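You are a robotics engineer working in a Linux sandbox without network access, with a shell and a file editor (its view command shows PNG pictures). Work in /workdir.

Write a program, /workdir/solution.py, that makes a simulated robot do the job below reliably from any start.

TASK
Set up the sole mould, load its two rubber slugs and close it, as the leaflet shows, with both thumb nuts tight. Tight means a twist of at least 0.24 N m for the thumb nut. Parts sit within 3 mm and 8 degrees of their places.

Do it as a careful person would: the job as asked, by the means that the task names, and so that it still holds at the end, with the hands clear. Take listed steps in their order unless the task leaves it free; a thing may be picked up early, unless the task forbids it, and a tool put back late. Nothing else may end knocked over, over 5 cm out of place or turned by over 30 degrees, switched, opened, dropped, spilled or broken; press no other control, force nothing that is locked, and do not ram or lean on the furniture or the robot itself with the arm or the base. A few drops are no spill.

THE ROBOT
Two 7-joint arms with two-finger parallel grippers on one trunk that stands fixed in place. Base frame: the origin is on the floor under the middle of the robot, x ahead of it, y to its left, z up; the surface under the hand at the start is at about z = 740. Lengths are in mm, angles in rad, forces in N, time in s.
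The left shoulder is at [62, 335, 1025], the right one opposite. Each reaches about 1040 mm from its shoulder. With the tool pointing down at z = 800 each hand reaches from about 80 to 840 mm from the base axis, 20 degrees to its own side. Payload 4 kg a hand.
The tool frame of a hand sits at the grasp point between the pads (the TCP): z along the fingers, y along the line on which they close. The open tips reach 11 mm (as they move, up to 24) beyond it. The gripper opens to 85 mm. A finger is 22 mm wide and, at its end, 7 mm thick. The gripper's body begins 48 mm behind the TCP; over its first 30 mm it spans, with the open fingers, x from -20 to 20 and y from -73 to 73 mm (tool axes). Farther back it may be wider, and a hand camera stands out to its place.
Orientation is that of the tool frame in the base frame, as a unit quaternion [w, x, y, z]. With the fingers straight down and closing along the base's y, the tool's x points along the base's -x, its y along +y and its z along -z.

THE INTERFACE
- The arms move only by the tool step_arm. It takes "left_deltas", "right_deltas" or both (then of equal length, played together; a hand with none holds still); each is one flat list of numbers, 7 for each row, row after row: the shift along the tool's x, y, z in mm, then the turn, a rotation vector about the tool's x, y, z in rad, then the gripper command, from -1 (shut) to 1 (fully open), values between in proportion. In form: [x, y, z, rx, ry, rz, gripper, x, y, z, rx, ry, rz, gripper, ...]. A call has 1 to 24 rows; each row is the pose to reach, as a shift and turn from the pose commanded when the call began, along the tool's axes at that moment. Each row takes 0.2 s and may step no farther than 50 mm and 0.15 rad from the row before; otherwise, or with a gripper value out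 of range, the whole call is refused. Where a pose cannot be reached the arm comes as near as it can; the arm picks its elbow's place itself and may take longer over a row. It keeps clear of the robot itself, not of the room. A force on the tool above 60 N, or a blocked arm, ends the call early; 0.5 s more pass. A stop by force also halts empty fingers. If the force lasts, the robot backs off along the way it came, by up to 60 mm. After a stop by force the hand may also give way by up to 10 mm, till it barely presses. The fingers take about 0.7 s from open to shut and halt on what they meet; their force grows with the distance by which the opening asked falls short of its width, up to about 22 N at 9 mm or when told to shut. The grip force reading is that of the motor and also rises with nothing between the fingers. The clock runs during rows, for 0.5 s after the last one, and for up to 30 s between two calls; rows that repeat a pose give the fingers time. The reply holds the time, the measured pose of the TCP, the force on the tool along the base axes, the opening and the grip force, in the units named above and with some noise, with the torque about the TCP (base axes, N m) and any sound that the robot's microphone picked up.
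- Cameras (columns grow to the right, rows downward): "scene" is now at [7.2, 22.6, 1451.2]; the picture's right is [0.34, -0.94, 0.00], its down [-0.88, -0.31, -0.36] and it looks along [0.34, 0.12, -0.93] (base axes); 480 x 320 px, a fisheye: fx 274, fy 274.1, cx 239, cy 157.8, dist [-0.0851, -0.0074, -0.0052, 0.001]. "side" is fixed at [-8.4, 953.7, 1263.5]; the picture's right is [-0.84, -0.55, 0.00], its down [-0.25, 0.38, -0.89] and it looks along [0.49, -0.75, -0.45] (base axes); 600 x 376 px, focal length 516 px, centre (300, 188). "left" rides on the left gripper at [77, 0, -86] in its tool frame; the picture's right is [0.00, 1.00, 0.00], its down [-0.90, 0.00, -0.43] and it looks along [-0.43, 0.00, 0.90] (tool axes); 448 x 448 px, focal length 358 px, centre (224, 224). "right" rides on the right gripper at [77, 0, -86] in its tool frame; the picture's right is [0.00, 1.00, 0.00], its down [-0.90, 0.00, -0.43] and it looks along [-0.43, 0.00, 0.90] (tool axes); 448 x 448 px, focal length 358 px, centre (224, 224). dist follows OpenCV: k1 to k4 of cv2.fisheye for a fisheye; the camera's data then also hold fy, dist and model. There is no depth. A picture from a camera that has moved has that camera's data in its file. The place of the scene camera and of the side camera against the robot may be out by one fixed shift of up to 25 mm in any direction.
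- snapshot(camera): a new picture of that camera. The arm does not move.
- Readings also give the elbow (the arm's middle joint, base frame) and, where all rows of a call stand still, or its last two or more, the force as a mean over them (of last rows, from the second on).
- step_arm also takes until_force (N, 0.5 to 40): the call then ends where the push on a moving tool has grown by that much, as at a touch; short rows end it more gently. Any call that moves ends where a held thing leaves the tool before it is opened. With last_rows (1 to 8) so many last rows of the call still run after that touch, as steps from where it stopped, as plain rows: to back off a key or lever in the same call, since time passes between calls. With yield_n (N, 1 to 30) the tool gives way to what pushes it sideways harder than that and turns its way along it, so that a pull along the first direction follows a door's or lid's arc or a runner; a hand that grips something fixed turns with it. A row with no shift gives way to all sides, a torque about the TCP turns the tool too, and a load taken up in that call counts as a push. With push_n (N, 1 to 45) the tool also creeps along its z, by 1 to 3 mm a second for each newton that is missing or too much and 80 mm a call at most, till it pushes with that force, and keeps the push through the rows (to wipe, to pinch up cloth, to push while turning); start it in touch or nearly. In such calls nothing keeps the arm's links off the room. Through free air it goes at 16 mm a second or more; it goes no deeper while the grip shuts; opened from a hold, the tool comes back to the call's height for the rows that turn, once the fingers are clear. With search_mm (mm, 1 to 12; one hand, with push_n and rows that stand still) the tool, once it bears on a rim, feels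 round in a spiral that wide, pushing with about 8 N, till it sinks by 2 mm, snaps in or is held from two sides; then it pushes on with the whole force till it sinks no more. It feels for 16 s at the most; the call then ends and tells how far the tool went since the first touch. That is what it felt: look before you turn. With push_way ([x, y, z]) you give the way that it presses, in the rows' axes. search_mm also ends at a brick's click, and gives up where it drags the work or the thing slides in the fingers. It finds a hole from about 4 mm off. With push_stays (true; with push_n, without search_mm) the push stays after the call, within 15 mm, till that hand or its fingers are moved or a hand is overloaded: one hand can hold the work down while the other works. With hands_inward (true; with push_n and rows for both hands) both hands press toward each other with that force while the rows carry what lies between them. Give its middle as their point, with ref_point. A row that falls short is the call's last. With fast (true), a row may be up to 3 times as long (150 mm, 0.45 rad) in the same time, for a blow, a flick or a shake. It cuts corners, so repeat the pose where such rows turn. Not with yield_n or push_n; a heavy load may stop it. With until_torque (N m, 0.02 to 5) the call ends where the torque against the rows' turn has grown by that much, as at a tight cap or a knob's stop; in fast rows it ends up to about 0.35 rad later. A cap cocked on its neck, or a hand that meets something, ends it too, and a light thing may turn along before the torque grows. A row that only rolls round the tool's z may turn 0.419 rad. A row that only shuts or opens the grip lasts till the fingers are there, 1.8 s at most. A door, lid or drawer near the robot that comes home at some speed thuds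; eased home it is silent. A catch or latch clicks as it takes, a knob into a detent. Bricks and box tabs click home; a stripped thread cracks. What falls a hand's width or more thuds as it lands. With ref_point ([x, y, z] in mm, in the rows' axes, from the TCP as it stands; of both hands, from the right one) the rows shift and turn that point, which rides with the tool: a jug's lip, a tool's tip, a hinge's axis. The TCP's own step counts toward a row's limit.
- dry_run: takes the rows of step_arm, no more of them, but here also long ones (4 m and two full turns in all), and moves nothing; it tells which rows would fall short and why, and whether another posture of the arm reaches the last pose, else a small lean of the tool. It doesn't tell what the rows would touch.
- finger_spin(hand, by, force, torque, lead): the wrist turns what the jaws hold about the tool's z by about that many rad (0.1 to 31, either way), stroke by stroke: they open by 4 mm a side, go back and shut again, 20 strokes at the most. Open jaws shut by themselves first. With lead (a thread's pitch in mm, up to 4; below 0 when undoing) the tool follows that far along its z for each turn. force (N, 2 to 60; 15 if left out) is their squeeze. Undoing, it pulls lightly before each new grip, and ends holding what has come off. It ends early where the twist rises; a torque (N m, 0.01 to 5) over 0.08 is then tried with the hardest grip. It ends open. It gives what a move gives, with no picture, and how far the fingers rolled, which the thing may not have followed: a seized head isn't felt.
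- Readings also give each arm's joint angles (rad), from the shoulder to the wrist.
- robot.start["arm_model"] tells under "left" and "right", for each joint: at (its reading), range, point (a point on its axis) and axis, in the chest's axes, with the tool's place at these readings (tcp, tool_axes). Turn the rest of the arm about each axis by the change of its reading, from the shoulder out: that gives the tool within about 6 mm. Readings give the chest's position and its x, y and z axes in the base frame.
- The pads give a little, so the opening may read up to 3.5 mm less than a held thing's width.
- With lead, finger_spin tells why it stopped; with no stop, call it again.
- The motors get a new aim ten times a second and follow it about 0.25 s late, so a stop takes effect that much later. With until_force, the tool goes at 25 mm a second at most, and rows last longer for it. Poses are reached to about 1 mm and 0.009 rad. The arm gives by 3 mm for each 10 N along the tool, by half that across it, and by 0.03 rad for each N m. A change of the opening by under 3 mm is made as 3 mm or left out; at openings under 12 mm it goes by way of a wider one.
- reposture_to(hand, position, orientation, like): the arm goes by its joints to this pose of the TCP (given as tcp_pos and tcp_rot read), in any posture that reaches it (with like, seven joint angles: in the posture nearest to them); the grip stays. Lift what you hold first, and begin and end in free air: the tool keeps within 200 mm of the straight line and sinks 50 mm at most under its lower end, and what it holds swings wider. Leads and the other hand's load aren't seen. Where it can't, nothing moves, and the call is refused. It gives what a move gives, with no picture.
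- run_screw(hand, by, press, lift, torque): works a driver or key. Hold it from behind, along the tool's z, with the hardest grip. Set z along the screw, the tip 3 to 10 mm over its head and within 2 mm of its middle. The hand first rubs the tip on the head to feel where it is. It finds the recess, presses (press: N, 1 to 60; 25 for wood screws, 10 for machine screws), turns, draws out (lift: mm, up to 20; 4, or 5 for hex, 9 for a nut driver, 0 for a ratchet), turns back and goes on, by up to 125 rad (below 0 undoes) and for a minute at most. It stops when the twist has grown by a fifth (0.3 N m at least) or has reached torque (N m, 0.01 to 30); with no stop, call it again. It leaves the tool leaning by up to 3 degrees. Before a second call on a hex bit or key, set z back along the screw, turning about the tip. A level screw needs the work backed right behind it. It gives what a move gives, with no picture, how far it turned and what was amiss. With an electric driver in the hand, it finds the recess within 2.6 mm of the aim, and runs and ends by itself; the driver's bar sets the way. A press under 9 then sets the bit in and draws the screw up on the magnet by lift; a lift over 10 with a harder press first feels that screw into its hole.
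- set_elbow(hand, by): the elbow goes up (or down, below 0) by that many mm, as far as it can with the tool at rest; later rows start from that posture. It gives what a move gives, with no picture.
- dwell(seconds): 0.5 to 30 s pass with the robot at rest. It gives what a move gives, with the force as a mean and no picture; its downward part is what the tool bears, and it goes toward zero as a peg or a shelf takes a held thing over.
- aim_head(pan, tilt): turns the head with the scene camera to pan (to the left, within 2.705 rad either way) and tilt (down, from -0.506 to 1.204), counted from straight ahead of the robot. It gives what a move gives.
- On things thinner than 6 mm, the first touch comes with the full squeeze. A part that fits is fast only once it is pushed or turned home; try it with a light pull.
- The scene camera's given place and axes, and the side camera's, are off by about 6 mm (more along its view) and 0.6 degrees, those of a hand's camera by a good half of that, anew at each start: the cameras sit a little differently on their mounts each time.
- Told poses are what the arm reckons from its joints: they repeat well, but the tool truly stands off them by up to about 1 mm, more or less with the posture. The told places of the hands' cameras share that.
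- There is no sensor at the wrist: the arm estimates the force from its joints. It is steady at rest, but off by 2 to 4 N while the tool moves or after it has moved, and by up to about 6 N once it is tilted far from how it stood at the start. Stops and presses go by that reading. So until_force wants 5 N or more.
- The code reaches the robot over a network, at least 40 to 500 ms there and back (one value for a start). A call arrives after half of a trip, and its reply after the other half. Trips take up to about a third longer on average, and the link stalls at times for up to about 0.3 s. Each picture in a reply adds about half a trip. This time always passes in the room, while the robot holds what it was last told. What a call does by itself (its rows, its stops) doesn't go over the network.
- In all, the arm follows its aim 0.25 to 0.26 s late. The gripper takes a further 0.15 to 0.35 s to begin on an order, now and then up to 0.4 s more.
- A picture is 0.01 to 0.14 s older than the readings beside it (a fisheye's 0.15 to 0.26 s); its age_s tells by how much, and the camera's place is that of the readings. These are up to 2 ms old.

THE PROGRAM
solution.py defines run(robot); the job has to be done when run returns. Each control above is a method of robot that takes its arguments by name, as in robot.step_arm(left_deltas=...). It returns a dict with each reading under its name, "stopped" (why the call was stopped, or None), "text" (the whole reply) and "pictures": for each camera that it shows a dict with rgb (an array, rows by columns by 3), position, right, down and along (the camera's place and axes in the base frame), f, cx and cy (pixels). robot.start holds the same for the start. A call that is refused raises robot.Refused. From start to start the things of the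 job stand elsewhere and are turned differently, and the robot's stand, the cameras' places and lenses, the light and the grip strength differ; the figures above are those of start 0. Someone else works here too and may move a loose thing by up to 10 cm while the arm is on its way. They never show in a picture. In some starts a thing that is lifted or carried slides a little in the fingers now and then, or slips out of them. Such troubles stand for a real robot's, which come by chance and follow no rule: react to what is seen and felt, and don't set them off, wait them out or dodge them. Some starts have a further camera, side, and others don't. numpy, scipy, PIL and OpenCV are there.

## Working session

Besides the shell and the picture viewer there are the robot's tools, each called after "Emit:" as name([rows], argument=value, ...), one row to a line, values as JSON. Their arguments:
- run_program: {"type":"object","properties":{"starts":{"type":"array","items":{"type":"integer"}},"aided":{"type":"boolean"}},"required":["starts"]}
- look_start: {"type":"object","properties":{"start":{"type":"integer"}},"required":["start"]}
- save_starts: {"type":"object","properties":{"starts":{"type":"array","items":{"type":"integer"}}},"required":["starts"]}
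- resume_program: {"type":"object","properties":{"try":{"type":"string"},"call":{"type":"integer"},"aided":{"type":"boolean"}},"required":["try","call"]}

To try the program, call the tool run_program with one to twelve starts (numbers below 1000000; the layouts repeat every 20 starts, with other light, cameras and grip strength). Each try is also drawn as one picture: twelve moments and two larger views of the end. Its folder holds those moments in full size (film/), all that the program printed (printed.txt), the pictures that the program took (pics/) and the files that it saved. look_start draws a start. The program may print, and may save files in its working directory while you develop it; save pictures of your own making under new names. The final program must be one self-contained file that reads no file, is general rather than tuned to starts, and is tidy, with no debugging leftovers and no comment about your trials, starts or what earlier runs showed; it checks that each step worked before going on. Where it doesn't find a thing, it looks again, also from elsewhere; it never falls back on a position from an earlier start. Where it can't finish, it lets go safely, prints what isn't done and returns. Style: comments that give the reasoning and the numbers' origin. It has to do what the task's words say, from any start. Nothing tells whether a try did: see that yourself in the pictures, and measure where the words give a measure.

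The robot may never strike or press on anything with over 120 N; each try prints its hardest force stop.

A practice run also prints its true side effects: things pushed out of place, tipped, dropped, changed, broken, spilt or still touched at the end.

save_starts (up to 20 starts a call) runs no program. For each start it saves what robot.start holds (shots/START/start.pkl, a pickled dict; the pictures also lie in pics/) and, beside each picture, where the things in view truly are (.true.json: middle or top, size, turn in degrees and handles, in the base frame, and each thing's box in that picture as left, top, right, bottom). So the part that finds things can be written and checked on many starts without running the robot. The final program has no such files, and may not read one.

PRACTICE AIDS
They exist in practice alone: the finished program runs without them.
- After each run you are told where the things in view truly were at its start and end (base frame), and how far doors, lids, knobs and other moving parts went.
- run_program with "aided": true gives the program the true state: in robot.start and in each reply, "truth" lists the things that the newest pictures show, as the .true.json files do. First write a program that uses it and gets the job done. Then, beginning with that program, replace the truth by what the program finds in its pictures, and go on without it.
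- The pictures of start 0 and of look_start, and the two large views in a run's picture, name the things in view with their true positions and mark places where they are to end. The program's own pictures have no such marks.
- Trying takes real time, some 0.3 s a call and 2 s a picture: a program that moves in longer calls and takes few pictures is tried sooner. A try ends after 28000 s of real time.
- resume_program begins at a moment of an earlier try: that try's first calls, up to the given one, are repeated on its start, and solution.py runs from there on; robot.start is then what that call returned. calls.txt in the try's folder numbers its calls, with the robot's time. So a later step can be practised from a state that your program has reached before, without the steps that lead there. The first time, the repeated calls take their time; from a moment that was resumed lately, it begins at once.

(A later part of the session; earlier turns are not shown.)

```bash
cd /workdir; cat src/a_geom.py src/b_shapes.py
```

```text
import functools
import itertools

import cv2
import numpy as np
from scipy.optimize import least_squares
from scipy.spatial import ConvexHull
from scipy.spatial.transform import Rotation

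# ----------------------------------------------------------------------------
# Poses are 4 x 4 matrices. Lengths are in mm and angles in degrees.
# ----------------------------------------------------------------------------
UP = np.array([0.0, 0.0, 1.0])


def pose(p=(0, 0, 0), R=None):
    T = np.eye(4)
    T[:3, 3] = p
    if R is not None:
        T[:3, :3] = R
    return T


def shift(x=0.0, y=0.0, z=0.0):
    return pose((x, y, z))


def spin(vector):
    """Rotation matrix (or matrices) of a rotation vector given in degrees."""
    return Rotation.from_rotvec(np.radians(vector)).as_matrix()


def turn(x=0.0, y=0.0, z=0.0):
    return pose(R=spin([x, y, z]))


def rotvec(R):
    return np.degrees(Rotation.from_matrix(R).as_rotvec())


def inv(T):
    return pose(-T[:3, :3].T @ T[:3, 3], T[:3, :3].T)


def apply(T, points):
    return np.asarray(points, float) @ T[:3, :3].T + T[:3, 3]


def norm(v):
    return np.linalg.norm(v, axis=-1)


def unit(v):
    return v / np.maximum(norm(v), 1e-9)[..., None]


def wrap(angle):
    return (angle + 180) % 360 - 180


def heading(v):
    return np.degrees(np.arctan2(v[1], v[0]))


def dot(a, b):
    return np.einsum("...i,...i->...", a, b)


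def angle_between(a, b):
    return np.degrees(np.arctan2(norm(np.cross(a, b)), dot(a, b)))


def swing(a, b):
    """Rotation vector of the shortest turn that takes direction a to b."""
    return unit(np.cross(a, b)) * angle_between(a, b)


def lean(T):
    """Angle between a part's own z and the vertical."""
    return angle_between(T[:3, 2], UP)


def gap(A, B):
    """Distance and angle between two poses."""
    return norm(A[:3, 3] - B[:3, 3]), norm(rotvec(A[:3, :3].T @ B[:3, :3]))


def blend(A, B, s):
    R = A[:3, :3] @ spin(rotvec(A[:3, :3].T @ B[:3, :3]) * s)
    return pose(A[:3, 3] + (B[:3, 3] - A[:3, 3]) * s, R)


def raised(T, dz):
    return shift(z=dz) @ T


# Fingers down, camera on the robot's side of the hand.
DOWN = turn(y=180)


class Trouble(Exception):
    """A step did not work out; the caller looks again and tries anew."""


class Dropped(Trouble):
    """The fingers have lost what they held."""


class Impossible(Exception):
    """More tries would not help."""


# ----------------------------------------------------------------------------
# Models of the things. One model serves three ends: its edges are matched to
# the pictures, its skin is tested for colour, and its solids tell what it
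# hides from a camera and what the hand must keep clear of.
# ----------------------------------------------------------------------------
class Solid:
    """The convex hull of some corners."""

    def __init__(self, corners):
        self.corners = np.asarray(corners, float)
        self.planes = np.unique(ConvexHull(self.corners).equations.round(5), axis=0)

    def span(self, points, ways, grow=0.0):
        """The s at which the rays points + s * ways enter and leave (enter > leave: a miss)."""
        room = grow - points @ self.planes[:, :3].T - self.planes[:, 3]
        rate = ways @ self.planes[:, :3].T + 1e-9
        s = room / rate
        return np.where(rate < 0, s, -np.inf).max(-1), np.where(rate > 0, s, np.inf).min(-1)


def at_height(outline, z):
    return np.c_[outline, np.full(len(outline), z)]


def circle(radius, x=0.0, y=0.0, n=16):
    a = np.arange(n) * 2 * np.pi / n
    return np.c_[x + radius * np.cos(a), y + radius * np.sin(a)]


def oblong(length, width, corner=0.0, x=0.0, y=0.0):
    signs = np.array([(1, 1), (-1, 1), (-1, -1), (1, -1)])
    if not corner:
        return signs * (length / 2, width / 2) + (x, y)
    arc = circle(corner, n=12)
    return np.vstack([arc[np.arange(3 * i, 3 * i + 4) % 12] + sign * (length / 2 - corner, width / 2 - corner)
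                      for i, sign in enumerate(signs)]) + (x, y)


def block(xs, ys, zs):
    return Solid(list(itertools.product(xs, ys, zs)))


def dots(outline, step):
    """Points and directions along a closed outline, about step apart."""
    legs = np.roll(outline, -1, axis=0) - outline
    ends = np.cumsum(norm(legs))
    n = int(ends[-1] / step)
    s = (np.arange(n) + 0.5) * ends[-1] / n
    leg = np.searchsorted(ends, s)
    ways = unit(legs)[leg]
    return outline[leg] + legs[leg] - ways * (ends[leg] - s)[:, None], ways


class Shape:
    """Built up of slabs and turned pieces; outlines run anticlockwise.

    A row of edges holds a point, the edge's direction, the normals of its two
    faces, and a radius if it stands for the outline of a barrel, whose place
    depends on the view. A row of skin holds a point and its normal.
    """

    def __init__(self, name, colour, step, repeats=360):
        self.name, self.colour, self.step = name, colour, step
        self.repeats = repeats  # it looks the same after this turn about z; 0 if round
        self.edges, self.skin, self.solids = np.zeros((0, 13)), np.zeros((0, 6)), []

    def add_edges(self, points, ways, one, other, radius=0.0):
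        columns = np.broadcast_arrays(points, ways, one, other)
        self.edges = np.vstack([self.edges, np.column_stack([*columns, np.full(len(points), radius)])])

    def add_skin(self, points, normals):
        self.skin = np.vstack([self.skin, np.hstack(np.broadcast_arrays(points, normals))])

    def mark(self, outline, z, face=1, step=None):
        """The rim of a hole, or a painted line, on a face that looks up (1) or down (-1)."""
        points, ways = dots(outline, step or self.step)
        self.add_edges(at_height(points, z), at_height(ways, 0), face * UP, face * UP)
        return self

    def cover(self, outline, z, face=1, holes=()):
        step = min(0.8 * self.step, np.ptp(outline, axis=0).min() / 2)
        grid = itertools.product(*[np.arange(a + step / 2, b, step) for a, b in zip(outline.min(0), outline.max(0))])
        points = [p for p in grid if cv2.pointPolygonTest(outline.astype(np.float32), p, True) > 1.2
                  and all(np.hypot(p[0] - x, p[1] - y) > d / 2 + 1.2 for x, y, d in holes)]
        self.add_skin(at_height(points, z), face * UP)
        return self

    def slab(self, outline, z0, z1, holes=(), coloured=True, cuts=()):
        """An upright prism with through holes (x, y, diameter), convex between the x of its cuts."""
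        outline = np.array(outline, float)
        points, ways = dots(outline, self.step)
        outward = at_height(ways[:, ::-1] * (1, -1), 0)
        for z, face in ((z0, -1), (z1, 1)):
            self.add_edges(at_height(points, z), at_height(ways, 0), face * UP, outward)
            for x, y, d in holes:
                self.mark(circle(d / 2, x, y, 32), z, face, d / 5)
            if coloured:
                self.cover(outline, z, face, holes)
        if coloured:
            self.add_skin(at_height(points, (z0 + z1) / 2), outward)
        fine = np.vstack([outline, dots(outline, 1.0)[0]]) if cuts else outline
        for a, b in zip((-np.inf, *cuts), (*cuts, np.inf)):
            piece = fine[(fine[:, 0] > a - 1) & (fine[:, 0] < b + 1)].astype(np.float32)
            piece = cv2.approxPolyDP(cv2.convexHull(piece), 0.5, True)[:, 0]
            self.solids.append(Solid(np.vstack([at_height(piece, z0), at_height(piece, z1)])))
        return self

    def turned(self, profile, x=0.0, y=0.0, bore=0.0, coloured=True):
        """A round piece from its profile of (radius, z), foot first."""
        profile = np.array(profile, float)
        rays = at_height(circle(1, n=int(np.clip(2 * np.pi * profile[:, 0].max() / self.step, 8, 32))), 0)
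        axis = np.array([x, y, 0.0])
        legs = unit(np.diff(profile, axis=0))
        normals = [-UP] + [rays * dz - UP * dr for dr, dz in legs] + [UP]
        for i, (r, z) in enumerate(profile):
            self.add_edges(axis + rays * r + UP * z, np.cross(UP, rays), normals[i], normals[i + 1])
        for (r0, z0), (r1, z1) in zip(profile, profile[1:]):
            if abs(r1 - r0) < 0.1 * (z1 - z0):
                r = max(r0, r1)
                line = axis + UP * np.linspace(z0, z1, int((z1 - z0) / self.step) + 3)[1:-1, None]
                self.add_edges(line, UP, UP, -UP, r)
                self.add_edges(line, -UP, UP, -UP, r)
                for point in line[::2] if coloured else ():
                    self.add_skin(point + rays * r, rays)
        for (r, z), face in ((profile[0], -1), (profile[-1], 1)):
            holes = [(x, y, bore)] if bore else []
            if bore:
                self.mark(circle(bore / 2, x, y, 32), z, face, bore / 6)
            if coloured:
                self.cover(circle(r, x, y), z, face, holes)
        self.solids.append(Solid(np.vstack([at_height(circle(r, x, y, 12), z) for r, z in profile])))
        return self

    def centred(self):
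        """Move the origin to the middle; origin keeps where that lay in the drawing."""
        corners = np.vstack([solid.corners for solid in self.solids])
        self.origin = (corners.min(0) + corners.max(0)) / 2
        self.corners = corners - self.origin
        self.size = np.ptp(corners, axis=0)
        self.radius = norm(self.corners).max()
        self.edges[:, :3] -= self.origin
        self.skin[:, :3] -= self.origin
        self.solids = [Solid(solid.corners - self.origin) for solid in self.solids]
        return self

    def depth(self, T):
        """How far below its middle the thing reaches in this pose."""
        return -(self.corners @ T[2, :3]).min()


# All sizes were measured in hand-camera pictures of the parts. They are drawn
# in the mould's axes: x towards TOE, y away from the red stripe, z up from
# the top of the base.
GUIDE_HOLES = [(-74, 40), (74, 40), (-74, -40), (74, -40)]
CORE_HOLES = [(-22, 0), (21, 0), (-66, 0), (65, 5)]
DOWELS = [(-44, -13), (-44, 13), (0, -17), (0, 17), (34, -18), (52, 16)]
STUDS = [(-106, 0), (106, 0)]
RACK_HOLES = [(x, 0) for x in (-96, -32, 32, 96)]


def bores(places, diameter):
    return [(x, y, diameter) for x, y in places]


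def base_shape():
    shape = Shape("base", "stripe", 7).slab(oblong(244, 132, 6), -24, 0, bores(GUIDE_HOLES, 10.4), False)
    stripe = oblong(121, 10, y=-60)
    shape.mark(stripe, 0).cover(stripe, 0)
    for x, y in DOWELS:
        shape.mark(circle(1.75, x, y), 7, step=1.8).solids.append(block((x - 2, x + 2), (y - 2, y + 2), (0, 7)))
    for x, y in STUDS:
        shape.turned([(4.7, 0), (4.7, 59), (4, 60)], x, y, coloured=False)
    return shape.centred()


def lid_shape():
    shape = Shape("lid", "silver", 7, 180).slab(oblong(240, 104, 6), 0, 8, bores(GUIDE_HOLES + STUDS, 11.8))
    shape.slab(oblong(92, 15.5), 32, 42.5, coloured=False)
    shape.solids += [block((x - 6, x + 6), (-8, 8), (8, 44)) for x in (-40, 40)]
    return shape.centred()


def leaflet_shape():
    """A 420 x 300 card that leans back at 60 degrees on a flat foot.

    Its printed frame runs close beside its rim, so its skin is the strip of
    table that must show just round its foot.
    """
    shape = Shape("leaflet", "table", 8)
    slope = np.array([0, 0.5, 0.866])
    face = np.cross((1, 0, 0), slope)
    shape.add_edges(np.outer(np.arange(-204, 210, 8), (1, 0, 0)) + 2 * UP, (1, 0, 0), face, face)
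    for x in (-210, 210):
        shape.add_edges(np.outer(np.arange(6, 200, 8), slope) + (x, 0, 2), slope, face, face)
    points = dots(oblong(432, 206, y=97), 8)[0]
    shape.add_skin(at_height(points[points[:, 1] < 70], 0), UP)
    shape.solids = [Solid([(x, y, z) for x in (-210, 210) for y, z in ((0, 0), (0, 2), (150, 262), (188, 0))])]
    return shape.centred()


def mat_shape():
    """Parts cover much of a mat, so its skin too is the table round it."""
    shape = Shape("mat", "table", 14, 180).slab(oblong(270, 300), 0, 9, coloured=False)
    shape.add_skin(at_height(dots(oblong(284, 314), 14)[0], 0), UP)
    return shape.centred()


BASE = base_shape()
LEAFLET = leaflet_shape()
MAT = mat_shape()
LID_REST = Shape("lid rest", "wood", 6, 180).slab(oblong(140, 50), 0, 7).centred()
CORE_RACK = Shape("core pin rack", "wood", 6, 180).slab(oblong(230, 24.3, 3), 0, 7, bores(RACK_HOLES, 10.8)).centred()
GUIDE_RACK = Shape("guide pin rack", "wood", 6, 180).slab(oblong(230, 24.3, 3), 0, 13, bores(RACK_HOLES, 11.4)).centred()

INSERT = Shape("size insert", "blue", 3).slab(
    [(11.8, 27.6), (-11.8, 24), (-11.8, -25.2), (11.8, -28.2)], 0, 10, bores(DOWELS[2:4], 6)).centred()
HEEL = Shape("heel plate", "brass", 4).slab(
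    [(-12.5, 24.3), (-53.2, 22.4), (-65.2, 19), (-74.3, 11.5), (-77.5, 0), (-74.3, -11.5), (-65.3, -19.1),
     (-53.2, -22.5), (-32, -23.5), (-12.5, -25.2)],
    0, 10, bores(DOWELS[:2], 6) + bores(CORE_HOLES[0::2], 11)).centred()
TOE = Shape("toe plate", "brass", 4).slab(
    [(12.4, 28.2), (12.4, -28.8), (19.5, -29.5), (32.2, -29.6), (44, -28), (55.9, -24.1), (65.9, -18.2),
     (73.8, -8.8), (77.8, 2.9), (75.6, 14.1), (67, 23.2), (55, 27.2), (43, 29.4), (32, 29.8), (22, 29.2)],
    0, 10, bores(DOWELS[4:], 6) + bores(CORE_HOLES[1::2], 11)).centred()
SILVER = Shape("silver half", "silver", 6).slab(
    [(92, 52), (-92, 52), (-92, 0.6), (-78.5, 0.6), (-75, 12.2), (-65.8, 20.4), (-53.4, 24.1), (-36.1, 25),
     (-16.4, 25.2), (13.6, 29.6), (32.6, 31.2), (43.6, 30.9), (55.2, 28.8), (67.8, 24.2), (76.5, 14.9),
     (78.5, 2.4), (92, 0.5)], 0, 26, bores(GUIDE_HOLES[:2], 11), cuts=(-74, -54, 0, 55, 75)).centred()
RED = Shape("red half", "red", 6).slab(
    [(-92, -52), (92, -52), (92, -0.4), (78, -0.4), (74.4, -9.1), (66, -18.9), (56.2, -24.8), (43.6, -28.8),
     (31.1, -30.4), (15, -30), (-11.9, -26.9), (-32.8, -25.9), (-54.4, -23.6), (-66, -20.1), (-75, -12.3),
     (-78.5, -0.4), (-92, -0.4)], 0, 26, bores(GUIDE_HOLES[2:], 11), cuts=(-74, -54, 0, 50, 72)).centred()
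LID = lid_shape()
HANDLE = Shape("lid handle", "black", 7, 180).slab(oblong(108, 32), 0, 44).centred()  # with some room round it
CORE_PIN = Shape("core pin", "copper", 2, 0).turned([(3.9, 0), (4.9, 1.1), (4.9, 23.6), (3.9, 24.7)]).centred()
GUIDE_PIN = Shape("guide pin", "steel", 2.5, 0).turned([(4, 0), (4.9, 1), (4.9, 55), (3.1, 58)]).centred()
SLUG = Shape("slug", "rubber", 3, 0).turned([(12.55, 0), (12.55, 14)]).centred()
COLLAR = Shape("collar", "black", 3, 0).turned([(11.75, 0), (11.75, 10)], bore=11.5).centred()
NUT = Shape("thumb nut", "brass", 3, 0).turned([(10, 0), (15.5, 5.3), (14.9, 16)], bore=10).centred()
```

```bash
cd /workdir; cat src/c_vision.py
```

```text
# ----------------------------------------------------------------------------
# Matching models to hand-camera pictures
# ----------------------------------------------------------------------------
TABLE = 740.0

# A material's colour is a stretch in the plane of log(red / green) and
# log(blue / green), after the table's green has been brought to TABLE_GREEN:
# its two ends, its width, and the range of its green level. Metals run from
# pale in a highlight to deep in the shade.
TABLE_GREEN = (-0.24, -0.205, 140)
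COLOURS = {
    "stripe": ((0.7, -0.08), (1.0, -0.1), 0.12, (15, 200)),
    "red": ((0.7, -0.2), (1.3, -0.3), 0.15, (8, 200)),
    "blue": ((-0.35, 0.45), (-0.7, 0.9), 0.15, (10, 220)),
    "brass": ((0.08, -0.5), (0.24, -1.2), 0.10, (20, 400)),
    "copper": ((0.27, -0.33), (0.65, -0.85), 0.07, (25, 400)),
    "wood": ((0.15, -0.24), (0.20, -0.36), 0.05, (40, 240)),
    "rubber": ((0.09, -0.09), (0.17, -0.18), 0.04, (50, 240)),
    "silver": ((-0.07, -0.01), (0.0, 0.01), 0.035, (70, 400)),
    "black": ((-0.04, 0.0), (0.0, 0.03), 0.03, (15, 110)),
    "steel": ((-0.12, -0.08), (0.0, 0.03), 0.05, (30, 400)),
    "table": ((-0.27, -0.25), (-0.18, -0.15), 0.05, (40, 240)),
}
RANDOM = np.random.default_rng(0)
BINS = 8  # edges are sorted by direction, 22.5 degrees to a bin


def tip(width):
    """How far the fingertips stand beyond the TCP: each swings on a 57 mm link."""
    return 24.3 - 57 + np.sqrt(57 ** 2 - ((width - 12) / 2) ** 2)


def finger_solids(width):
    """Pads, their backs and the links, in tool axes, measured in pictures of the hand."""
    y, z = width / 2, tip(width)
    solids = []
    for side in (-1, 1):
        links = [(y, z - 37.5), (y + 16, z - 37.5), (y + 33, z - 44), (68, -90), (6, -80)]
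        solids += [block((-11, 11), (side * y, side * (y + 7.5)), (z - 37.5, z)),
                   block((-7.5, 7.5), (side * (y + 7.5), side * (y + 14)), (z - 37.5, z - 6)),
                   Solid([(x, side * b, c) for b, c in links for x in ((-15, 15) if c > z - 40 else (-20, 20))])]
    return solids


def pad_edges(width):
    """The clearest lines of the two pads, as rows of edges in tool axes."""
    z0, z1, rows = tip(width) - 37.5, tip(width), []
    lines = [((11, 1.4, z0 + 3), (11, 1.4, z1 - 2)), ((11, 6.55, z0 + 3), (11, 6.55, z1 - 2)),
             ((11, 2.4, z0), (11, 5.6, z0)), ((-6, 0, z1), (6, 0, z1)), ((-8, 0, z0), (8, 0, z0)),
             ((-11, 0, z0 + 3), (-11, 0, z1 - 5))]
    for (one, other), side in itertools.product(lines, (-1, 1)):
        points = (np.linspace(one, other, 8) + (0, width / 2, 0)) * (1, side, 1)
        rows += [np.r_[point, unit(points[-1] - points[0]), -UP, -UP, 0] for point in points]
    return np.array(rows)


def colour_gains(images):
    """Gains that bring the table, the one large green thing in view, to its standard colour."""
    pixels = np.vstack([image[::4, ::4].reshape(-1, 3) for image in images]).astype(float) + 1
    red, green, blue = pixels[(pixels[:, 1] > 1.1 * pixels[:, [0, 2]].max(1)) & (pixels[:, 1] > 50)].T
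    standard = np.exp([TABLE_GREEN[0], 0, TABLE_GREEN[1]]) * TABLE_GREEN[2]
    return standard / np.median(green) / (np.median(red / green), 1, np.median(blue / green))


class View:
    """One picture of a hand camera. Its hand holds the camera's pose in tool axes and its colour gains."""

    def __init__(self, picture, hand):
        self.picture = picture
        self.hand, self.tool, self.width = hand, hand.pose.copy(), hand.width
        self.image, self.f = np.asarray(picture["rgb"]), picture["f"]
        self.centre = np.array([picture["cx"], picture["cy"]]) - 0.5
        self.limit = np.array(self.image.shape[1::-1]) - 1
        self.colours = {}
        self.find_edges()
        self.clear()

    @property
    def pose(self):
        return self.tool @ self.hand.camera

    def find_edges(self):
        """Thin colour edges to a fraction of a pixel and, by direction, the nearest one to each pixel."""
        image = cv2.GaussianBlur(self.image.astype(np.float32), (0, 0), 0.7)
        gx, gy = cv2.Scharr(image, -1, 1, 0) / 32, cv2.Scharr(image, -1, 0, 1) / 32
        xx, yy, xy = dot(gx, gx), dot(gy, gy), 2 * dot(gx, gy)
        strength = np.sqrt((xx + yy + np.hypot(xx - yy, xy)) / 2)
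        a, b = cv2.GaussianBlur(xx - yy, (0, 0), 1), cv2.GaussianBlur(xy, (0, 0), 1)
        steady, angle = np.sqrt(np.hypot(a, b)), np.arctan2(b, a) / 2
        v, u = np.indices(strength.shape, np.float32)
        nx, ny = np.cos(angle), np.sin(angle)
        far_back, back, ahead, far_ahead = [cv2.remap(strength, u + s * nx, v + s * ny, cv2.INTER_LINEAR)
                                            for s in (-2.5, -1, 1, 2.5)]
        # The median is the grain. The rim of a soft shadow is a ramp, not a ridge.
        floor = 1.8 * np.median(steady) + 0.012 * image.mean(2)
        on = (strength > back) & (strength >= ahead) & (steady > floor)
        on &= strength - np.minimum(far_back, far_ahead) > 0.7 * floor
        _, labels, stats, _ = cv2.connectedComponentsWithStats(on.astype(np.uint8))
        on &= stats[labels, cv2.CC_STAT_AREA] >= 4
        s = (ahead - back) / (2 * np.maximum(2 * strength - back - ahead, 1e-6))
        exact = np.dstack([u + s * nx, v + s * ny])
        self.nearest = np.full((BINS, *on.shape, 2), 127, np.int8)  # the way there, in 1/8 px
        for i in range(BINS):
            chosen = on & (np.cos(2 * (angle - i * np.pi / BINS)) > np.cos(2 * np.pi / BINS))
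            if chosen.any():
                _, labels = cv2.distanceTransformWithLabels((~chosen).astype(np.uint8), cv2.DIST_L2, 5,
                                                            labelType=cv2.DIST_LABEL_PIXEL)
                way = exact[chosen][labels - 1] - np.dstack([u, v])
                self.nearest[i] = np.clip(np.round(8 * way), -127, 127)

    def colour(self, name):
        """How well each pixel fits a material, from 0 to 1."""
        if name not in self.colours:
            one, other, width, (dark, bright) = COLOURS[name]
            image = cv2.GaussianBlur(self.image.astype(np.float32), (0, 0), 1.2) * self.hand.gains
            logs = np.log(image + 6)
            off, stretch = logs[..., ::2] - logs[..., 1:2] - one, np.subtract(other, one)
            off -= np.clip(off @ stretch / (stretch @ stretch), 0, 1)[..., None] * stretch
            fits = np.exp(-dot(off, off) / (2 * width ** 2)) * (image[..., 1] > dark) * (image[..., 1] < bright)
            self.colours[name] = fits.astype(np.float16)
        return self.colours[name]

    def clear(self):
        """Forget all that was drawn into the view but the fingers."""
        self.depth = np.full(self.image.shape[:2], 5000, np.float32)
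        self.draw(finger_solids(self.width), self.tool, 1.0)

    def draw(self, solids, T, grow=0.0):
        """Enter solids in the depth map, which tells what is hidden behind them."""
        M = inv(T) @ self.pose
        for solid in solids:
            corners = apply(inv(M), solid.corners)
            pixels = corners[:, :2] / np.maximum(corners[:, 2:], 1) * self.f + self.centre
            u0, v0 = np.clip(pixels.min(0) - 4, 0, self.limit).astype(int)
            u1, v1 = np.clip(pixels.max(0) + 4, 0, self.limit).astype(int)
            if u0 < u1 and v0 < v1 and corners[:, 2].max() > 1:
                v, u = np.mgrid[v0:v1 + 1:2, u0:u1 + 1:2] + 0.5
                rays = np.dstack([(np.dstack([u, v]) - self.centre) / self.f, np.ones(u.shape)])
                enter, leave = solid.span(M[:3, 3], rays @ M[:3, :3].T, grow)
                hits = np.where((enter < leave) & (enter > 0), enter, 5000).repeat(2, 0).repeat(2, 1)
                window = self.depth[v0:v1 + 1, u0:u1 + 1]
                np.minimum(window, hits[:window.shape[0], :window.shape[1]], out=window)

    def pixels(self, points):
        """For points in the camera's axes: place in the picture, nearest pixel, and whether in sight."""
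        exact = points[..., :2] / np.maximum(points[..., 2:], 1) * self.f + self.centre
        whole = np.clip(np.rint(exact), 0, self.limit).astype(int)
        u, v = whole[..., 0], whole[..., 1]
        seen = (u > 2) & (v > 2) & (u < self.limit[0] - 2) & (v < self.limit[1] - 2) & (points[..., 2] > 30)
        return exact, whole, seen & (self.depth[v, u] > points[..., 2] - 3)

    def sees(self, points):
        return self.pixels(apply(inv(self.pose), points))[2]

    def match(self, edges, poses):
        """Compare model edges with the picture's, for many poses at once.

        For each pose and edge: whether it is in sight, the distance to the
        nearest edge of the same direction and the part of it across the edge
        (pixels), the point, and how the edge moves in the picture as that
        point moves (camera axes).
        """
        M = inv(self.pose) @ poses
        turned = M[:, :3, :3].transpose(0, 2, 1)
        points, ways = edges[:, :3] @ turned + M[:, None, :3, 3], edges[:, 3:6] @ turned
        eye = -(turned @ M[:, :3, 3:])[..., 0]
        facing = ((eye @ edges[:, 6:9].T > dot(edges[:, :3], edges[:, 6:9]))
                  | (eye @ edges[:, 9:12].T > dot(edges[:, :3], edges[:, 9:12])))
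        across = np.cross(points, ways)
        barrel = edges[:, 12] > 0
        if barrel.any():
            # The line of sight grazes a barrel a little short of its widest.
            radius, aside, way = edges[barrel, 12:], across[:, barrel], ways[:, barrel]
            near = np.minimum(radius / np.maximum(norm(aside), 1e-6)[..., None], 1)
            points[:, barrel] += radius * (unit(aside) * np.sqrt(1 - near ** 2) + np.cross(unit(aside), way) * near)
            across[:, barrel] = np.cross(points[:, barrel], way)
            facing[:, barrel] = near[..., 0] < 0.3
        across /= np.maximum(norm(across[..., :2]), 1e-6)[..., None]
        exact, whole, seen = self.pixels(points)
        bins = np.rint(np.arctan2(across[..., 1], across[..., 0]) * BINS / np.pi).astype(int) % BINS
        way = self.nearest[bins, whole[..., 1], whole[..., 0]] / 8 + whole - exact
        miss = dot(way, across[..., :2])
        distance = np.sqrt(miss ** 2 + 0.3 * np.maximum(dot(way, way) - miss ** 2 - 0.5, 0))
        return facing & seen, distance, miss, points, across * self.f / np.maximum(points[..., 2:], 1)

    def tint(self, shape, skin, poses):
        """Summed colour fit and count of the skin points that face upwards and are in sight.

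        Metal sides mirror the green table, so only upper faces show a part's own colour.
        """
        M = inv(self.pose) @ poses
        turned = M[:, :3, :3].transpose(0, 2, 1)
        points = skin[:, :3] @ turned + M[:, None, :3, 3]
        _, whole, seen = self.pixels(points)
        seen &= (poses[:, 2, :3] @ skin[:, 3:].T > 0.7) & (dot(skin[:, 3:] @ turned, unit(points)) < -0.3)
        return (self.colour(shape.colour)[whole[..., 1], whole[..., 0]] * seen).sum(1, dtype=float), seen.sum(1)


def unhidden(shape, T, view):
    """The edges that the thing does not hide from this view by itself."""
    edges = shape.edges
    ways = apply(inv(T), view.pose[:3, 3]) - edges[:, :3]
    free = np.ones(len(edges), bool)
    for solid in shape.solids:
        enter, leave = solid.span(edges[:, :3], unit(ways), -0.6)
        free &= (enter > leave) | (leave < 3) | ((edges[:, 12] > 0) & (enter < 0))
    return edges[free]


def agreement(distance, scale):
    return 1 / (1 + (distance / scale) ** 2) ** 2


def pull(view, edges, poses, scale):
    """One view's share of a least-squares step.

    Returns weights, misses, and their slopes against a move of the thing
    (base axes, about its middle) and against a move of the camera (its axes).
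    """
    seen, distance, miss, points, slope = view.match(edges, poses)
    # Neighbouring edge points share their errors: a view counts as some 40 readings.
    weight = seen * agreement(distance, scale) / scale ** 2 * 40 / np.maximum(seen.sum(1, keepdims=True), 40)
    middle = apply(inv(view.pose), poses[:, None, :3, 3])
    to_base = view.pose[:3, :3].T
    moved = np.concatenate([slope @ to_base, np.radians(np.cross(points - middle, slope)) @ to_base], -1)
    return weight, miss, moved, points, slope


def stepped(poses, steps):
    out = poses.copy()
    out[:, :3, 3] += steps[:, :3]
    out[:, :3, :3] = spin(steps[:, 3:]) @ poses[:, :3, :3]
    return out


def offsets(poses, others):
    return np.hstack([poses[:, :3, 3] - others[:, :3, 3],
                      rotvec(poses[:, :3, :3] @ others[:, :3, :3].transpose(0, 2, 1))])


def stiffness(give, axes=np.eye(3)):
    """The weight of what is known beforehand: give is its spread in x, y, z and about them."""
    frame = np.kron(np.eye(2), axes)
    return frame @ np.diag(1 / np.square(give, dtype=float)) @ frame.T


def fit(views, edges, poses, known, scales, anchors=None):
    """Draw poses onto the pictures' edges, reaching less far (in pixels) at each step."""
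    anchors = poses if anchors is None else anchors
    for scale in scales:
        lhs, rhs = known, offsets(anchors, poses) @ known
        for view, some in zip(views, edges):
            weight, miss, moved, _, _ = pull(view, some, poses, scale)
            weighted = (moved * weight[..., None]).transpose(0, 2, 1)
            lhs, rhs = lhs + weighted @ moved, rhs + (weighted @ miss[..., None])[..., 0]
        poses = stepped(poses, np.linalg.solve(lhs, rhs[..., None])[..., 0])
    return poses


def rate(shape, views, edges, skin, poses, scale):
    """Share of a thing's edges that the pictures show, and share of its skin with the right colour."""
    hits = count = tinted = area = 0
    for view, some in zip(views, edges):
        seen, distance = view.match(some, poses)[:2]
        hits, count = hits + (seen * agreement(distance, scale)).sum(1), count + seen.sum(1)
        a, b = view.tint(shape, skin, poses)
        tinted, area = tinted + a, area + b
    return hits / np.maximum(count, 0.2 * len(edges[0]) + 1), tinted / np.maximum(area, 1)


def thinned(rows, n):
    return rows[RANDOM.permutation(len(rows))[:n]]


def scatter(T, n, spread, axes=np.eye(3)):
    """T itself and n - 1 random poses round it."""
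    steps = (RANDOM.normal(size=(n, 6)) * spread) @ np.kron(np.eye(2), axes).T
    steps[0] = 0
    return stepped(np.repeat(T[None], n, axis=0), steps)


def best_of(shape, views, seeds, known, anchors=None, scale=1.8):
    """Let many guesses settle on a sample of the edges, and keep the best."""
    up = seeds[0, 2, :3]
    edges = [thinned(shape.edges[np.maximum(shape.edges[:, 6:9] @ up, shape.edges[:, 9:12] @ up) > -0.8], 130)]
    edges, skin = edges * len(views), thinned(shape.skin[shape.skin[:, 3:] @ up > 0.3], 80)
    poses = fit(views, edges, seeds, known, (8, 6, 4, 3, 2, 2), anchors)
    outline, tint = rate(shape, views, edges, skin, poses, scale)
    return poses[np.argmax(outline * (0.3 + tint))]


def refine(shape, views, T, known, anchor=None, scale=1.8):
    """The exact pose near T, with the ratings of its outline and its colour."""
    edges = [unhidden(shape, T, view) for view in views]
    poses = fit(views, edges, T[None], known, np.array([1.7, 1.1, 0.8, 0.6, 0.6]) * scale,
                None if anchor is None else anchor[None])
    outline, tint = rate(shape, views, edges, shape.skin, poses, scale)
    return poses[0], outline[0], tint[0]
```

```bash
cd /workdir; cat src/d_scene.py
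```

```text
# ----------------------------------------------------------------------------
# What stands where
# ----------------------------------------------------------------------------
PARTS = (LID, SILVER, RED, TOE, HEEL, INSERT, NUT, SLUG, COLLAR, GUIDE_PIN, CORE_PIN)
TABLE_AREA = ((120, -620), (1000, 900))  # all that the hands can reach or sweep
FLAT = stiffness((20, 20, 0.05, 0.02, 0.02, 20))
FREE = stiffness((15, 15, 3, 10, 10, 20))
ON_SIDE, UPSIDE_DOWN = turn(y=90), turn(x=180)


class Thing:
    def __init__(self, shape, T, score=1.0):
        self.shape, self.pose, self.score = shape, T, score

    @property
    def place(self):
        return self.pose[:3, 3]

    def contains(self, points):
        local = apply(inv(self.pose), points)
        return any((local @ solid.planes[:, :3].T + solid.planes[:, 3] < 0).all(1).any()
                   for solid in self.shape.solids)

    def overlaps(self, other):
        return any(a.contains(apply(b.pose, [solid.corners.mean(0) for solid in b.shape.solids]))
                   for a, b in ((self, other), (other, self)))


class Relief:
    """The height of the table and the given things over a grid."""

    def __init__(self, things, area=TABLE_AREA, step=3.0):
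        self.low, self.step = np.array(area[0], float), step
        self.grid = np.dstack(np.meshgrid(*[np.arange(a, b, step) for a, b in zip(*area)], indexing="ij"))
        self.height = np.full(self.grid.shape[:2], TABLE, np.float32)
        self.widened = {}
        for thing in things:
            for solid in thing.shape.solids:
                corners = apply(thing.pose, solid.corners)
                window = tuple(slice(a.min(), a.max() + 1) for a in self.cells(corners))
                above = np.insert(self.grid[window], 2, 2000, axis=2)
                enter, leave = solid.span(apply(inv(thing.pose), above), -thing.pose[2, :3])
                self.height[window] = np.maximum(self.height[window], np.where(enter < leave, 2000 - enter, 0))

    def cells(self, points):
        index = np.clip(np.rint((points[..., :2] - self.low) / self.step), 0, np.array(self.height.shape) - 1)
        return index[..., 0].astype(int), index[..., 1].astype(int)

    def disc(self, radius):
        return cv2.getStructuringElement(cv2.MORPH_ELLIPSE, (2 * int(round(radius / self.step)) + 1,) * 2)

    def under(self, points, margin=0):
        """The greatest height within margin of each point."""
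        if margin not in self.widened:
            self.widened[margin] = cv2.dilate(self.height, self.disc(margin))
        return self.widened[margin][self.cells(points)]

    def headroom(self, poses, points, margin):
        """For each pose, the least height over the relief of some points that ride on it."""
        points = points @ poses[:, :3, :3].transpose(0, 2, 1) + poses[:, None, :3, 3]
        return (points[..., 2] - self.under(points, margin)).min(1)

    def floor(self):
        """The heights without what is too narrow to lie on, such as pins and racks."""
        return cv2.morphologyEx(self.height, cv2.MORPH_OPEN, self.disc(16))


def around(point, radius):
    return np.maximum(point[:2] - radius, TABLE_AREA[0]), np.minimum(point[:2] + radius, TABLE_AREA[1])


def rests(shape):
    """The ways in which a thing may be found lying."""
    if shape is NUT:
        return np.eye(4), ON_SIDE, UPSIDE_DOWN
    return (np.eye(4), ON_SIDE) if shape.repeats == 0 else (np.eye(4),)


def shown(view, thing):
    """The share of a thing that a view has in sight."""
    points = apply(thing.pose, thing.shape.edges[::3, :3])
    return view.sees(points[points[:, 2] >= np.median(points[:, 2]) - 0.5]).mean()


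def best_views(views, thing, count=4):
    worth = [shown(view, thing) / norm(view.pose[:3, 3] - thing.place) for view in views]
    return [views[i] for i in np.argsort(worth)[::-1][:count] if worth[i] > 0.3 * max(worth)]


def colour_map(colour, views, points):
    """How well a grid of points shows a colour; near views count most."""
    total, count = np.zeros((2, *points.shape[:2]), np.float32)
    for view in views:
        local = apply(inv(view.pose), points)
        _, whole, seen = view.pixels(local)
        weight = seen * (250 / np.maximum(norm(local), 100)) ** 2
        total += weight * view.colour(colour)[whole[..., 1], whole[..., 0]]
        count += weight
    return total / np.maximum(count, 0.3)


def guesses(shape, rest, views, relief, free):
    """Likely poses on the free cells of a relief: where a map of the thing's colour fits its plan.

    Polished steel has no colour of its own and is sought by its edges instead.
    """
    skin = apply(rest, shape.skin[shape.skin[:, 3:] @ rest[2, :3] > 0.7, :3])
    level = relief.floor() + shape.depth(rest)
    period = shape.repeats if abs(rest[2, 2]) > 0.5 else 180
    reach = norm(skin[:, :2]).max()
    yaws = np.arange(0, max(period, 1), np.clip(400 / reach, 4, 30))
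    maps = np.zeros((len(yaws), *level.shape), np.float32)
    if shape.colour == "steel":
        edges = [thinned(shape.edges[shape.edges[:, 12] > 0], 16)] * len(views)
        poses = np.tile(np.eye(4), (free.sum(), 1, 1))
        poses[:, :3, 3] = np.c_[relief.grid[free], level[free]]
        for one, yaw in zip(maps, yaws):
            poses[:, :3, :3] = (turn(z=yaw) @ rest)[:3, :3]
            one[free] = rate(shape, views, edges, shape.skin[:0], poses, 5)[0]
    else:
        colour = free * colour_map(shape.colour, views, np.dstack([relief.grid, level + skin[:, 2].mean()]))
        half = int(reach / relief.step) + 4
        for one, yaw in zip(maps, yaws):
            inside = np.zeros((2 * half + 1,) * 2, np.float32)
            inside[tuple((np.rint(apply(turn(z=yaw), skin)[:, :2] / relief.step).astype(int) + half).T)] = 1
            inside = cv2.morphologyEx(inside, cv2.MORPH_CLOSE, relief.disc(shape.step * 0.6))
            beside = cv2.dilate(inside, relief.disc(10)) - cv2.dilate(inside, relief.disc(4))
            one[:] = cv2.filter2D(colour, -1, inside / inside.sum() - 0.7 * beside / beside.sum())
    best = maps.max(0)
    peaks = np.argwhere((best == cv2.dilate(best, relief.disc(np.clip(reach / 2, 6, 20)))) & (best > 0.12))
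    peaks = sorted(map(tuple, peaks), key=lambda cell: -best[cell])[:4 if shape.repeats else 10]
    return [shift(*relief.grid[cell], level[cell]) @ turn(z=yaws[maps[:, cell[0], cell[1]].argmax()]) @ rest
            for cell in peaks]


def score(outline, tint):
    return outline * min(1.0, 0.25 + 1.5 * tint)


def levelled(T):
    """The nearest pose with the thing's own z upright, upside down or level."""
    axis = T[:3, 2]
    aim = UP * np.sign(axis[2]) if abs(axis[2]) > 0.64 else unit(axis * (1, 1, 0))
    return pose(T[:3, 3], spin(swing(axis, aim)) @ T[:3, :3])


def settle(shape, views, guess, others):
    """Search round a rough pose for a thing that rests on the table or on the others.

    Height and lean show poorly in a picture, but a thing must have support:
    it lies flat on one of the levels under it or leans across a step.
    """
    ground = Relief(others, around(guess[:3, 3], shape.radius + 45), 1.5)
    points = np.vstack([shape.edges[:, :3], shape.skin[:, :3]])
    flat, n, slack = levelled(guess), 24 if shape.repeats == 0 else 80, 2 + shape.radius / 15
    near = norm(ground.grid - guess[:2, 3]) < shape.radius + 4
    found = []

    def seeds_round(T, count, tilt):
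        seeds = scatter(T, count, (slack, slack, 0, tilt, tilt, 6))
        if shape.repeats == 360 or (abs(flat[2, 2]) < 0.5 and shape in (GUIDE_PIN, NUT)):
            seeds[1::2, :3, :3] = spin([0, 0, 180]) @ seeds[1::2, :3, :3]
        return seeds

    levels, cells = np.unique(np.r_[ground.floor()[near], ground.height[near]].round(1), return_counts=True)
    for level in levels[cells > 0.08 * cells.sum()]:
        seeds = seeds_round(raised(flat, level + shape.depth(flat) - flat[2, 3]), n, 0)
        T, *ratings = refine(shape, views, best_of(shape, views, seeds, FLAT), FLAT)
        # A standing pin may be in a hole; all else needs its middle over the level and nothing higher under it.
        in_hole = shape in (CORE_PIN, GUIDE_PIN) and abs(T[2, 2]) > 0.5
        sunk = 0 if in_hole else np.percentile(ground.under(apply(T, points)), 85) - level
        fault = max(sunk, level - ground.under(T[:3, 3], int(shape.radius / 4) + 1))
        found.append(Thing(shape, T, score(*ratings) + 0.04 - 0.02 * max(fault, 0)))
    if np.ptp(ground.height[near]) > 2:
        seeds = np.r_[guess[None], seeds_round(flat, 4 * n, 6 if shape.radius > 60 else 22)]
        seeds[:, 2, 3] -= ground.headroom(seeds, points, 0)
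        T, *ratings = refine(shape, views, best_of(shape, views, seeds, FREE), FREE)
        afloat, sunk = ground.headroom(T[None], points, 2)[0], -ground.headroom(T[None], 0.85 * points, 0)[0]
        found.append(Thing(shape, T, score(*ratings) - 0.02 * max(afloat - 1, sunk - 1, 0)))
    return max(found, key=lambda thing: thing.score)


def sighting(view, edges, T, known, error):
    """A pose in the camera's axes and the root of its weight; error adds what the picture cannot tell."""
    weight, _, moved = [a[0] for a in pull(view, edges, T[None], 0.7)[:3]]
    spread = np.linalg.inv(moved.T * weight @ moved + known) + np.diag(np.repeat(error, 3)) ** 2
    return view, inv(view.pose) @ T, np.linalg.inv(np.linalg.cholesky(spread))


def sight_pads(hand, views):
    """Where the hand's own open fingers stand from its camera. In the mean of many pictures only they are sharp."""
    view = View({**views[-1].picture, "rgb": np.mean([view.image for view in views], axis=0)}, hand)
    view.tool, view.depth[:] = views[-1].tool, 5000
    edges, known = pad_edges(np.mean([view.width for view in views])), stiffness((5, 5, 5, 0.3, 0.3, 0.3))
    poses = fit([view], [edges], scatter(view.tool, 400, (4, 4, 4, 0, 0, 0)), known, (8, 6, 4, 3, 2, 1.5, 1, 1))
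    ratings = agreement(view.match(edges, poses)[1], 1.5).mean(1)
    if ratings.max() < 0.5:
        raise Trouble(f"the {hand.side} camera does not make out its fingers")
    hand.pads = sighting(view, edges, poses[ratings.argmax()], known, (0.1, 0.3))
    hand.camera = inv(hand.pads[1])


def calibrate(hands, views, fixtures):
    """Solve for the cameras' seats on their mounts together with the places of some fixtures.

    A mount is out by some 3 mm and 0.35 degrees. The pads fix it near the
    fingers. Farther off, each picture tells where a fixture stands from the
    camera, and pictures from different sides agree only if the mount is right.
    """
    loose, sightings = stiffness((8, 8, 8, 0.7, 0.7, 2)), []
    for (i, thing), view in itertools.product(enumerate(fixtures), views):
        if shown(view, thing) > 0.7:
            seeds = scatter(thing.pose, 40, (4, 4, 2, 0, 0, 0.5))
            T, outline, _ = refine(thing.shape, [view], best_of(thing.shape, [view], seeds, loose), loose)
            if outline > 0.45:
                sightings.append((i, *sighting(view, unhidden(thing.shape, T, view), T, loose, (0.7, 0.1))))

    def unpack(x):
        steps = np.zeros((len(fixtures), 6))
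        steps[:, [0, 1, 5]] = x[12:].reshape(-1, 3)
        return ({hand: hand.told_camera @ pose(row[:3], spin(row[3:])) for hand, row in zip(hands, x[:12].reshape(2, 6))},
                stepped(np.array([thing.pose for thing in fixtures]), steps))

    def misses(x):
        cameras, poses = unpack(x)
        pairs = [(poses[i], *rest) for i, *rest in sightings] + [(hand.pads[0].tool, *hand.pads) for hand in hands]
        return np.concatenate([x[:12] / np.tile([4, 4, 4, 0.3, 0.3, 0.3], 2), x[12:] / 20] + [
            root @ offsets((view.tool @ cameras[view.hand] @ seen)[None], T[None])[0] for T, view, seen, root in pairs])

    errors = [inv(hand.told_camera) @ hand.camera for hand in hands]
    x = np.concatenate([np.r_[E[:3, 3], rotvec(E[:3, :3])] for E in errors] + [np.zeros(3 * len(fixtures))])
    cameras, poses = unpack(least_squares(misses, x, loss="cauchy", f_scale=2).x)
    for hand in hands:
        hand.camera = cameras[hand]
    for thing, T in zip(fixtures, poses):
        thing.pose = T
    return sightings  #DEV


def search(shape, views, guess, spread, n):
    """Find a large, flat fixture near a guess."""
    near = best_views(views, Thing(shape, guess), 7)
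    if not near:
        return Thing(shape, guess, 0.0)
    skin = thinned(shape.skin[shape.skin[:, 5] > 0.7], 100)
    # A long edge fits at many places along it, so each direction is then searched by itself.
    for x, y, yaw in ((spread, spread, 4), (2.4 * spread, 1, 0.3), (1, spread / 2, 1)):
        seeds = scatter(guess, 10 * n, (x, y, 0, 0, 0, yaw), guess[:3, :3])
        tinted, area = np.sum([view.tint(shape, skin, seeds) for view in near], axis=0)
        seeds = np.r_[guess[None], seeds[np.argsort(-tinted / (area + 20))[:n]], seeds[1:n]]
        guess = best_of(shape, near, seeds, FLAT, scale=3)
    T, *ratings = refine(shape, near, guess, FLAT, scale=3)
    return Thing(shape, T, score(*ratings))


def find_base(views):
    """The base is known by its red stripe, and may lie on either side of it."""
    relief = Relief([])
    found = [search(BASE, views, guess @ flip, 8, 15) for flip in (np.eye(4), shift(y=-120) @ turn(z=180))
             for guess in guesses(BASE, np.eye(4), views, relief, relief.height > 0)]
    if not any(thing.score > 0.5 for thing in found):
        raise Trouble("the mould's base is not in sight")
    return max(found, key=lambda thing: thing.score)


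class Scene:
    def __init__(self):
        self.fixtures = []  # base, mats, racks, leaflet
        self.fitted = {}    # for each filled seat, its part
        self.loose = []
        self.rim = None     # the table's edges, as lines with outward normals

    def things(self, without=None):
        return [thing for thing in (*self.fixtures, *self.fitted.values(), *self.loose) if thing is not without]

    def fixture(self, shape):
        return next((thing for thing in self.fixtures if thing.shape is shape), None)

    def draw(self, views, things):
        for view in views:
            view.clear()
            for thing in things:
                if thing.shape is not MAT:
                    view.draw(thing.shape.solids, thing.pose)

    def on_table(self, points, margin=0):
        return (points[..., :2] @ self.rim[:, :2].T + self.rim[:, 2] < -margin).all(-1)

    def find_fixtures(self, hands, views):
        """Find the table's edges and the base, then the rest of the station round it."""
        def beside(shape, x, y, z, spread, n):
            guess = raised(self.mould(), TABLE - self.mould()[2, 3]) @ shift(x, y, z) @ pose(shape.origin)
            return search(shape, views, guess, spread, n)

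        self.draw(views, [])
        relief = Relief([])
        green = colour_map("table", views, np.dstack([relief.grid, relief.height])) > 0.5
        green = cv2.morphologyEx(green.astype(np.uint8), cv2.MORPH_OPEN, relief.disc(12)) > 0
        self.rim = ConvexHull(relief.grid[green]).equations
        self.fixtures = [find_base(views)]
        # The station keeps its plan; these places, in the mould's axes, are only where each search begins.
        self.fixtures += [beside(CORE_RACK, 290, 30, 9, 8, 40), beside(GUIDE_RACK, 290, 85, 9, 8, 40)]
        calibrate(hands, views, self.fixtures)
        mats = [beside(MAT, x, -40, 0, 15, 50) for x in (-290, 290)]
        rest = Thing(LID_REST, mats[0].pose @ shift(0, 85, 8))
        self.fixtures += [*mats, rest, beside(LEAFLET, 25, 160, 0, 25, 100)]

    def sharpen(self, hands, views):
        """With pictures from all sides, the cameras' mounts and the fixtures come out to about 1 mm."""
        self.draw(views, [self.fixture(LEAFLET)])
        calibrate(hands, views, self.fixtures[:3])
        for thing in self.fixtures:
            if thing.shape in (MAT, LEAFLET):
                thing.pose = refine(thing.shape, best_views(views, thing, 8), thing.pose, FLAT, scale=2.5)[0]
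        self.fixture(LID_REST).pose = self.fixture(MAT).pose @ shift(0, 85, 8)

    def mould(self):
        """The axes in which the parts are drawn."""
        return self.fixture(BASE).pose @ pose(-BASE.origin)

    def move_mould(self, T):
        """The base stands loose; what is fitted goes with it."""
        move = T @ inv(self.fixture(BASE).pose)
        for thing in (self.fixture(BASE), *self.fitted.values()):
            thing.pose = move @ thing.pose

    def racked_pins(self):
        """Where guide pins would stand in the racks; pictures have to confirm them."""
        return [Thing(GUIDE_PIN, rack.pose @ shift(x, y, GUIDE_PIN.origin[2] - rack.shape.origin[2]))
                for rack in self.fixtures if rack.shape is GUIDE_RACK for x, y in RACK_HOLES]

    def discover(self, views, shapes, area=TABLE_AREA):
        """Add the things of these shapes that the views show in an area."""
        self.draw(views, self.things())
        # Parts of like colour and size compete for the same patch; large ones go first.
        for (colour, _), alike in itertools.groupby(shapes, lambda shape: (shape.colour, shape.repeats == 0)):
            relief = Relief(self.things(), area)
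            taken = self.things() + [Thing(HANDLE, thing.pose) for thing in self.things() if thing.shape is LID]
            taken = [thing for thing in taken if thing.shape.colour == colour or thing.shape is LEAFLET]
            free = (Relief(taken, area).under(relief.grid, 4) == TABLE) & self.on_table(relief.grid)
            found = []
            for shape in alike:
                for rest in rests(shape):
                    for guess in guesses(shape, rest, views, relief, free):
                        near = best_views(views, Thing(shape, guess))
                        if near:
                            found.append(settle(shape, near, guess, self.things()))
            for thing in sorted(found, key=lambda thing: -thing.score):
                if self.on_table(thing.place, 5) and not any(map(thing.overlaps, self.loose)):
                    note('cand', thing, views=best_views(views, thing)[:2], quiet=thing.score < 0.4)  #DEV
                    if thing.score > 0.5:
                        self.loose.append(thing)
                        for view in views:
                            view.draw(thing.shape.solids, thing.pose)
```

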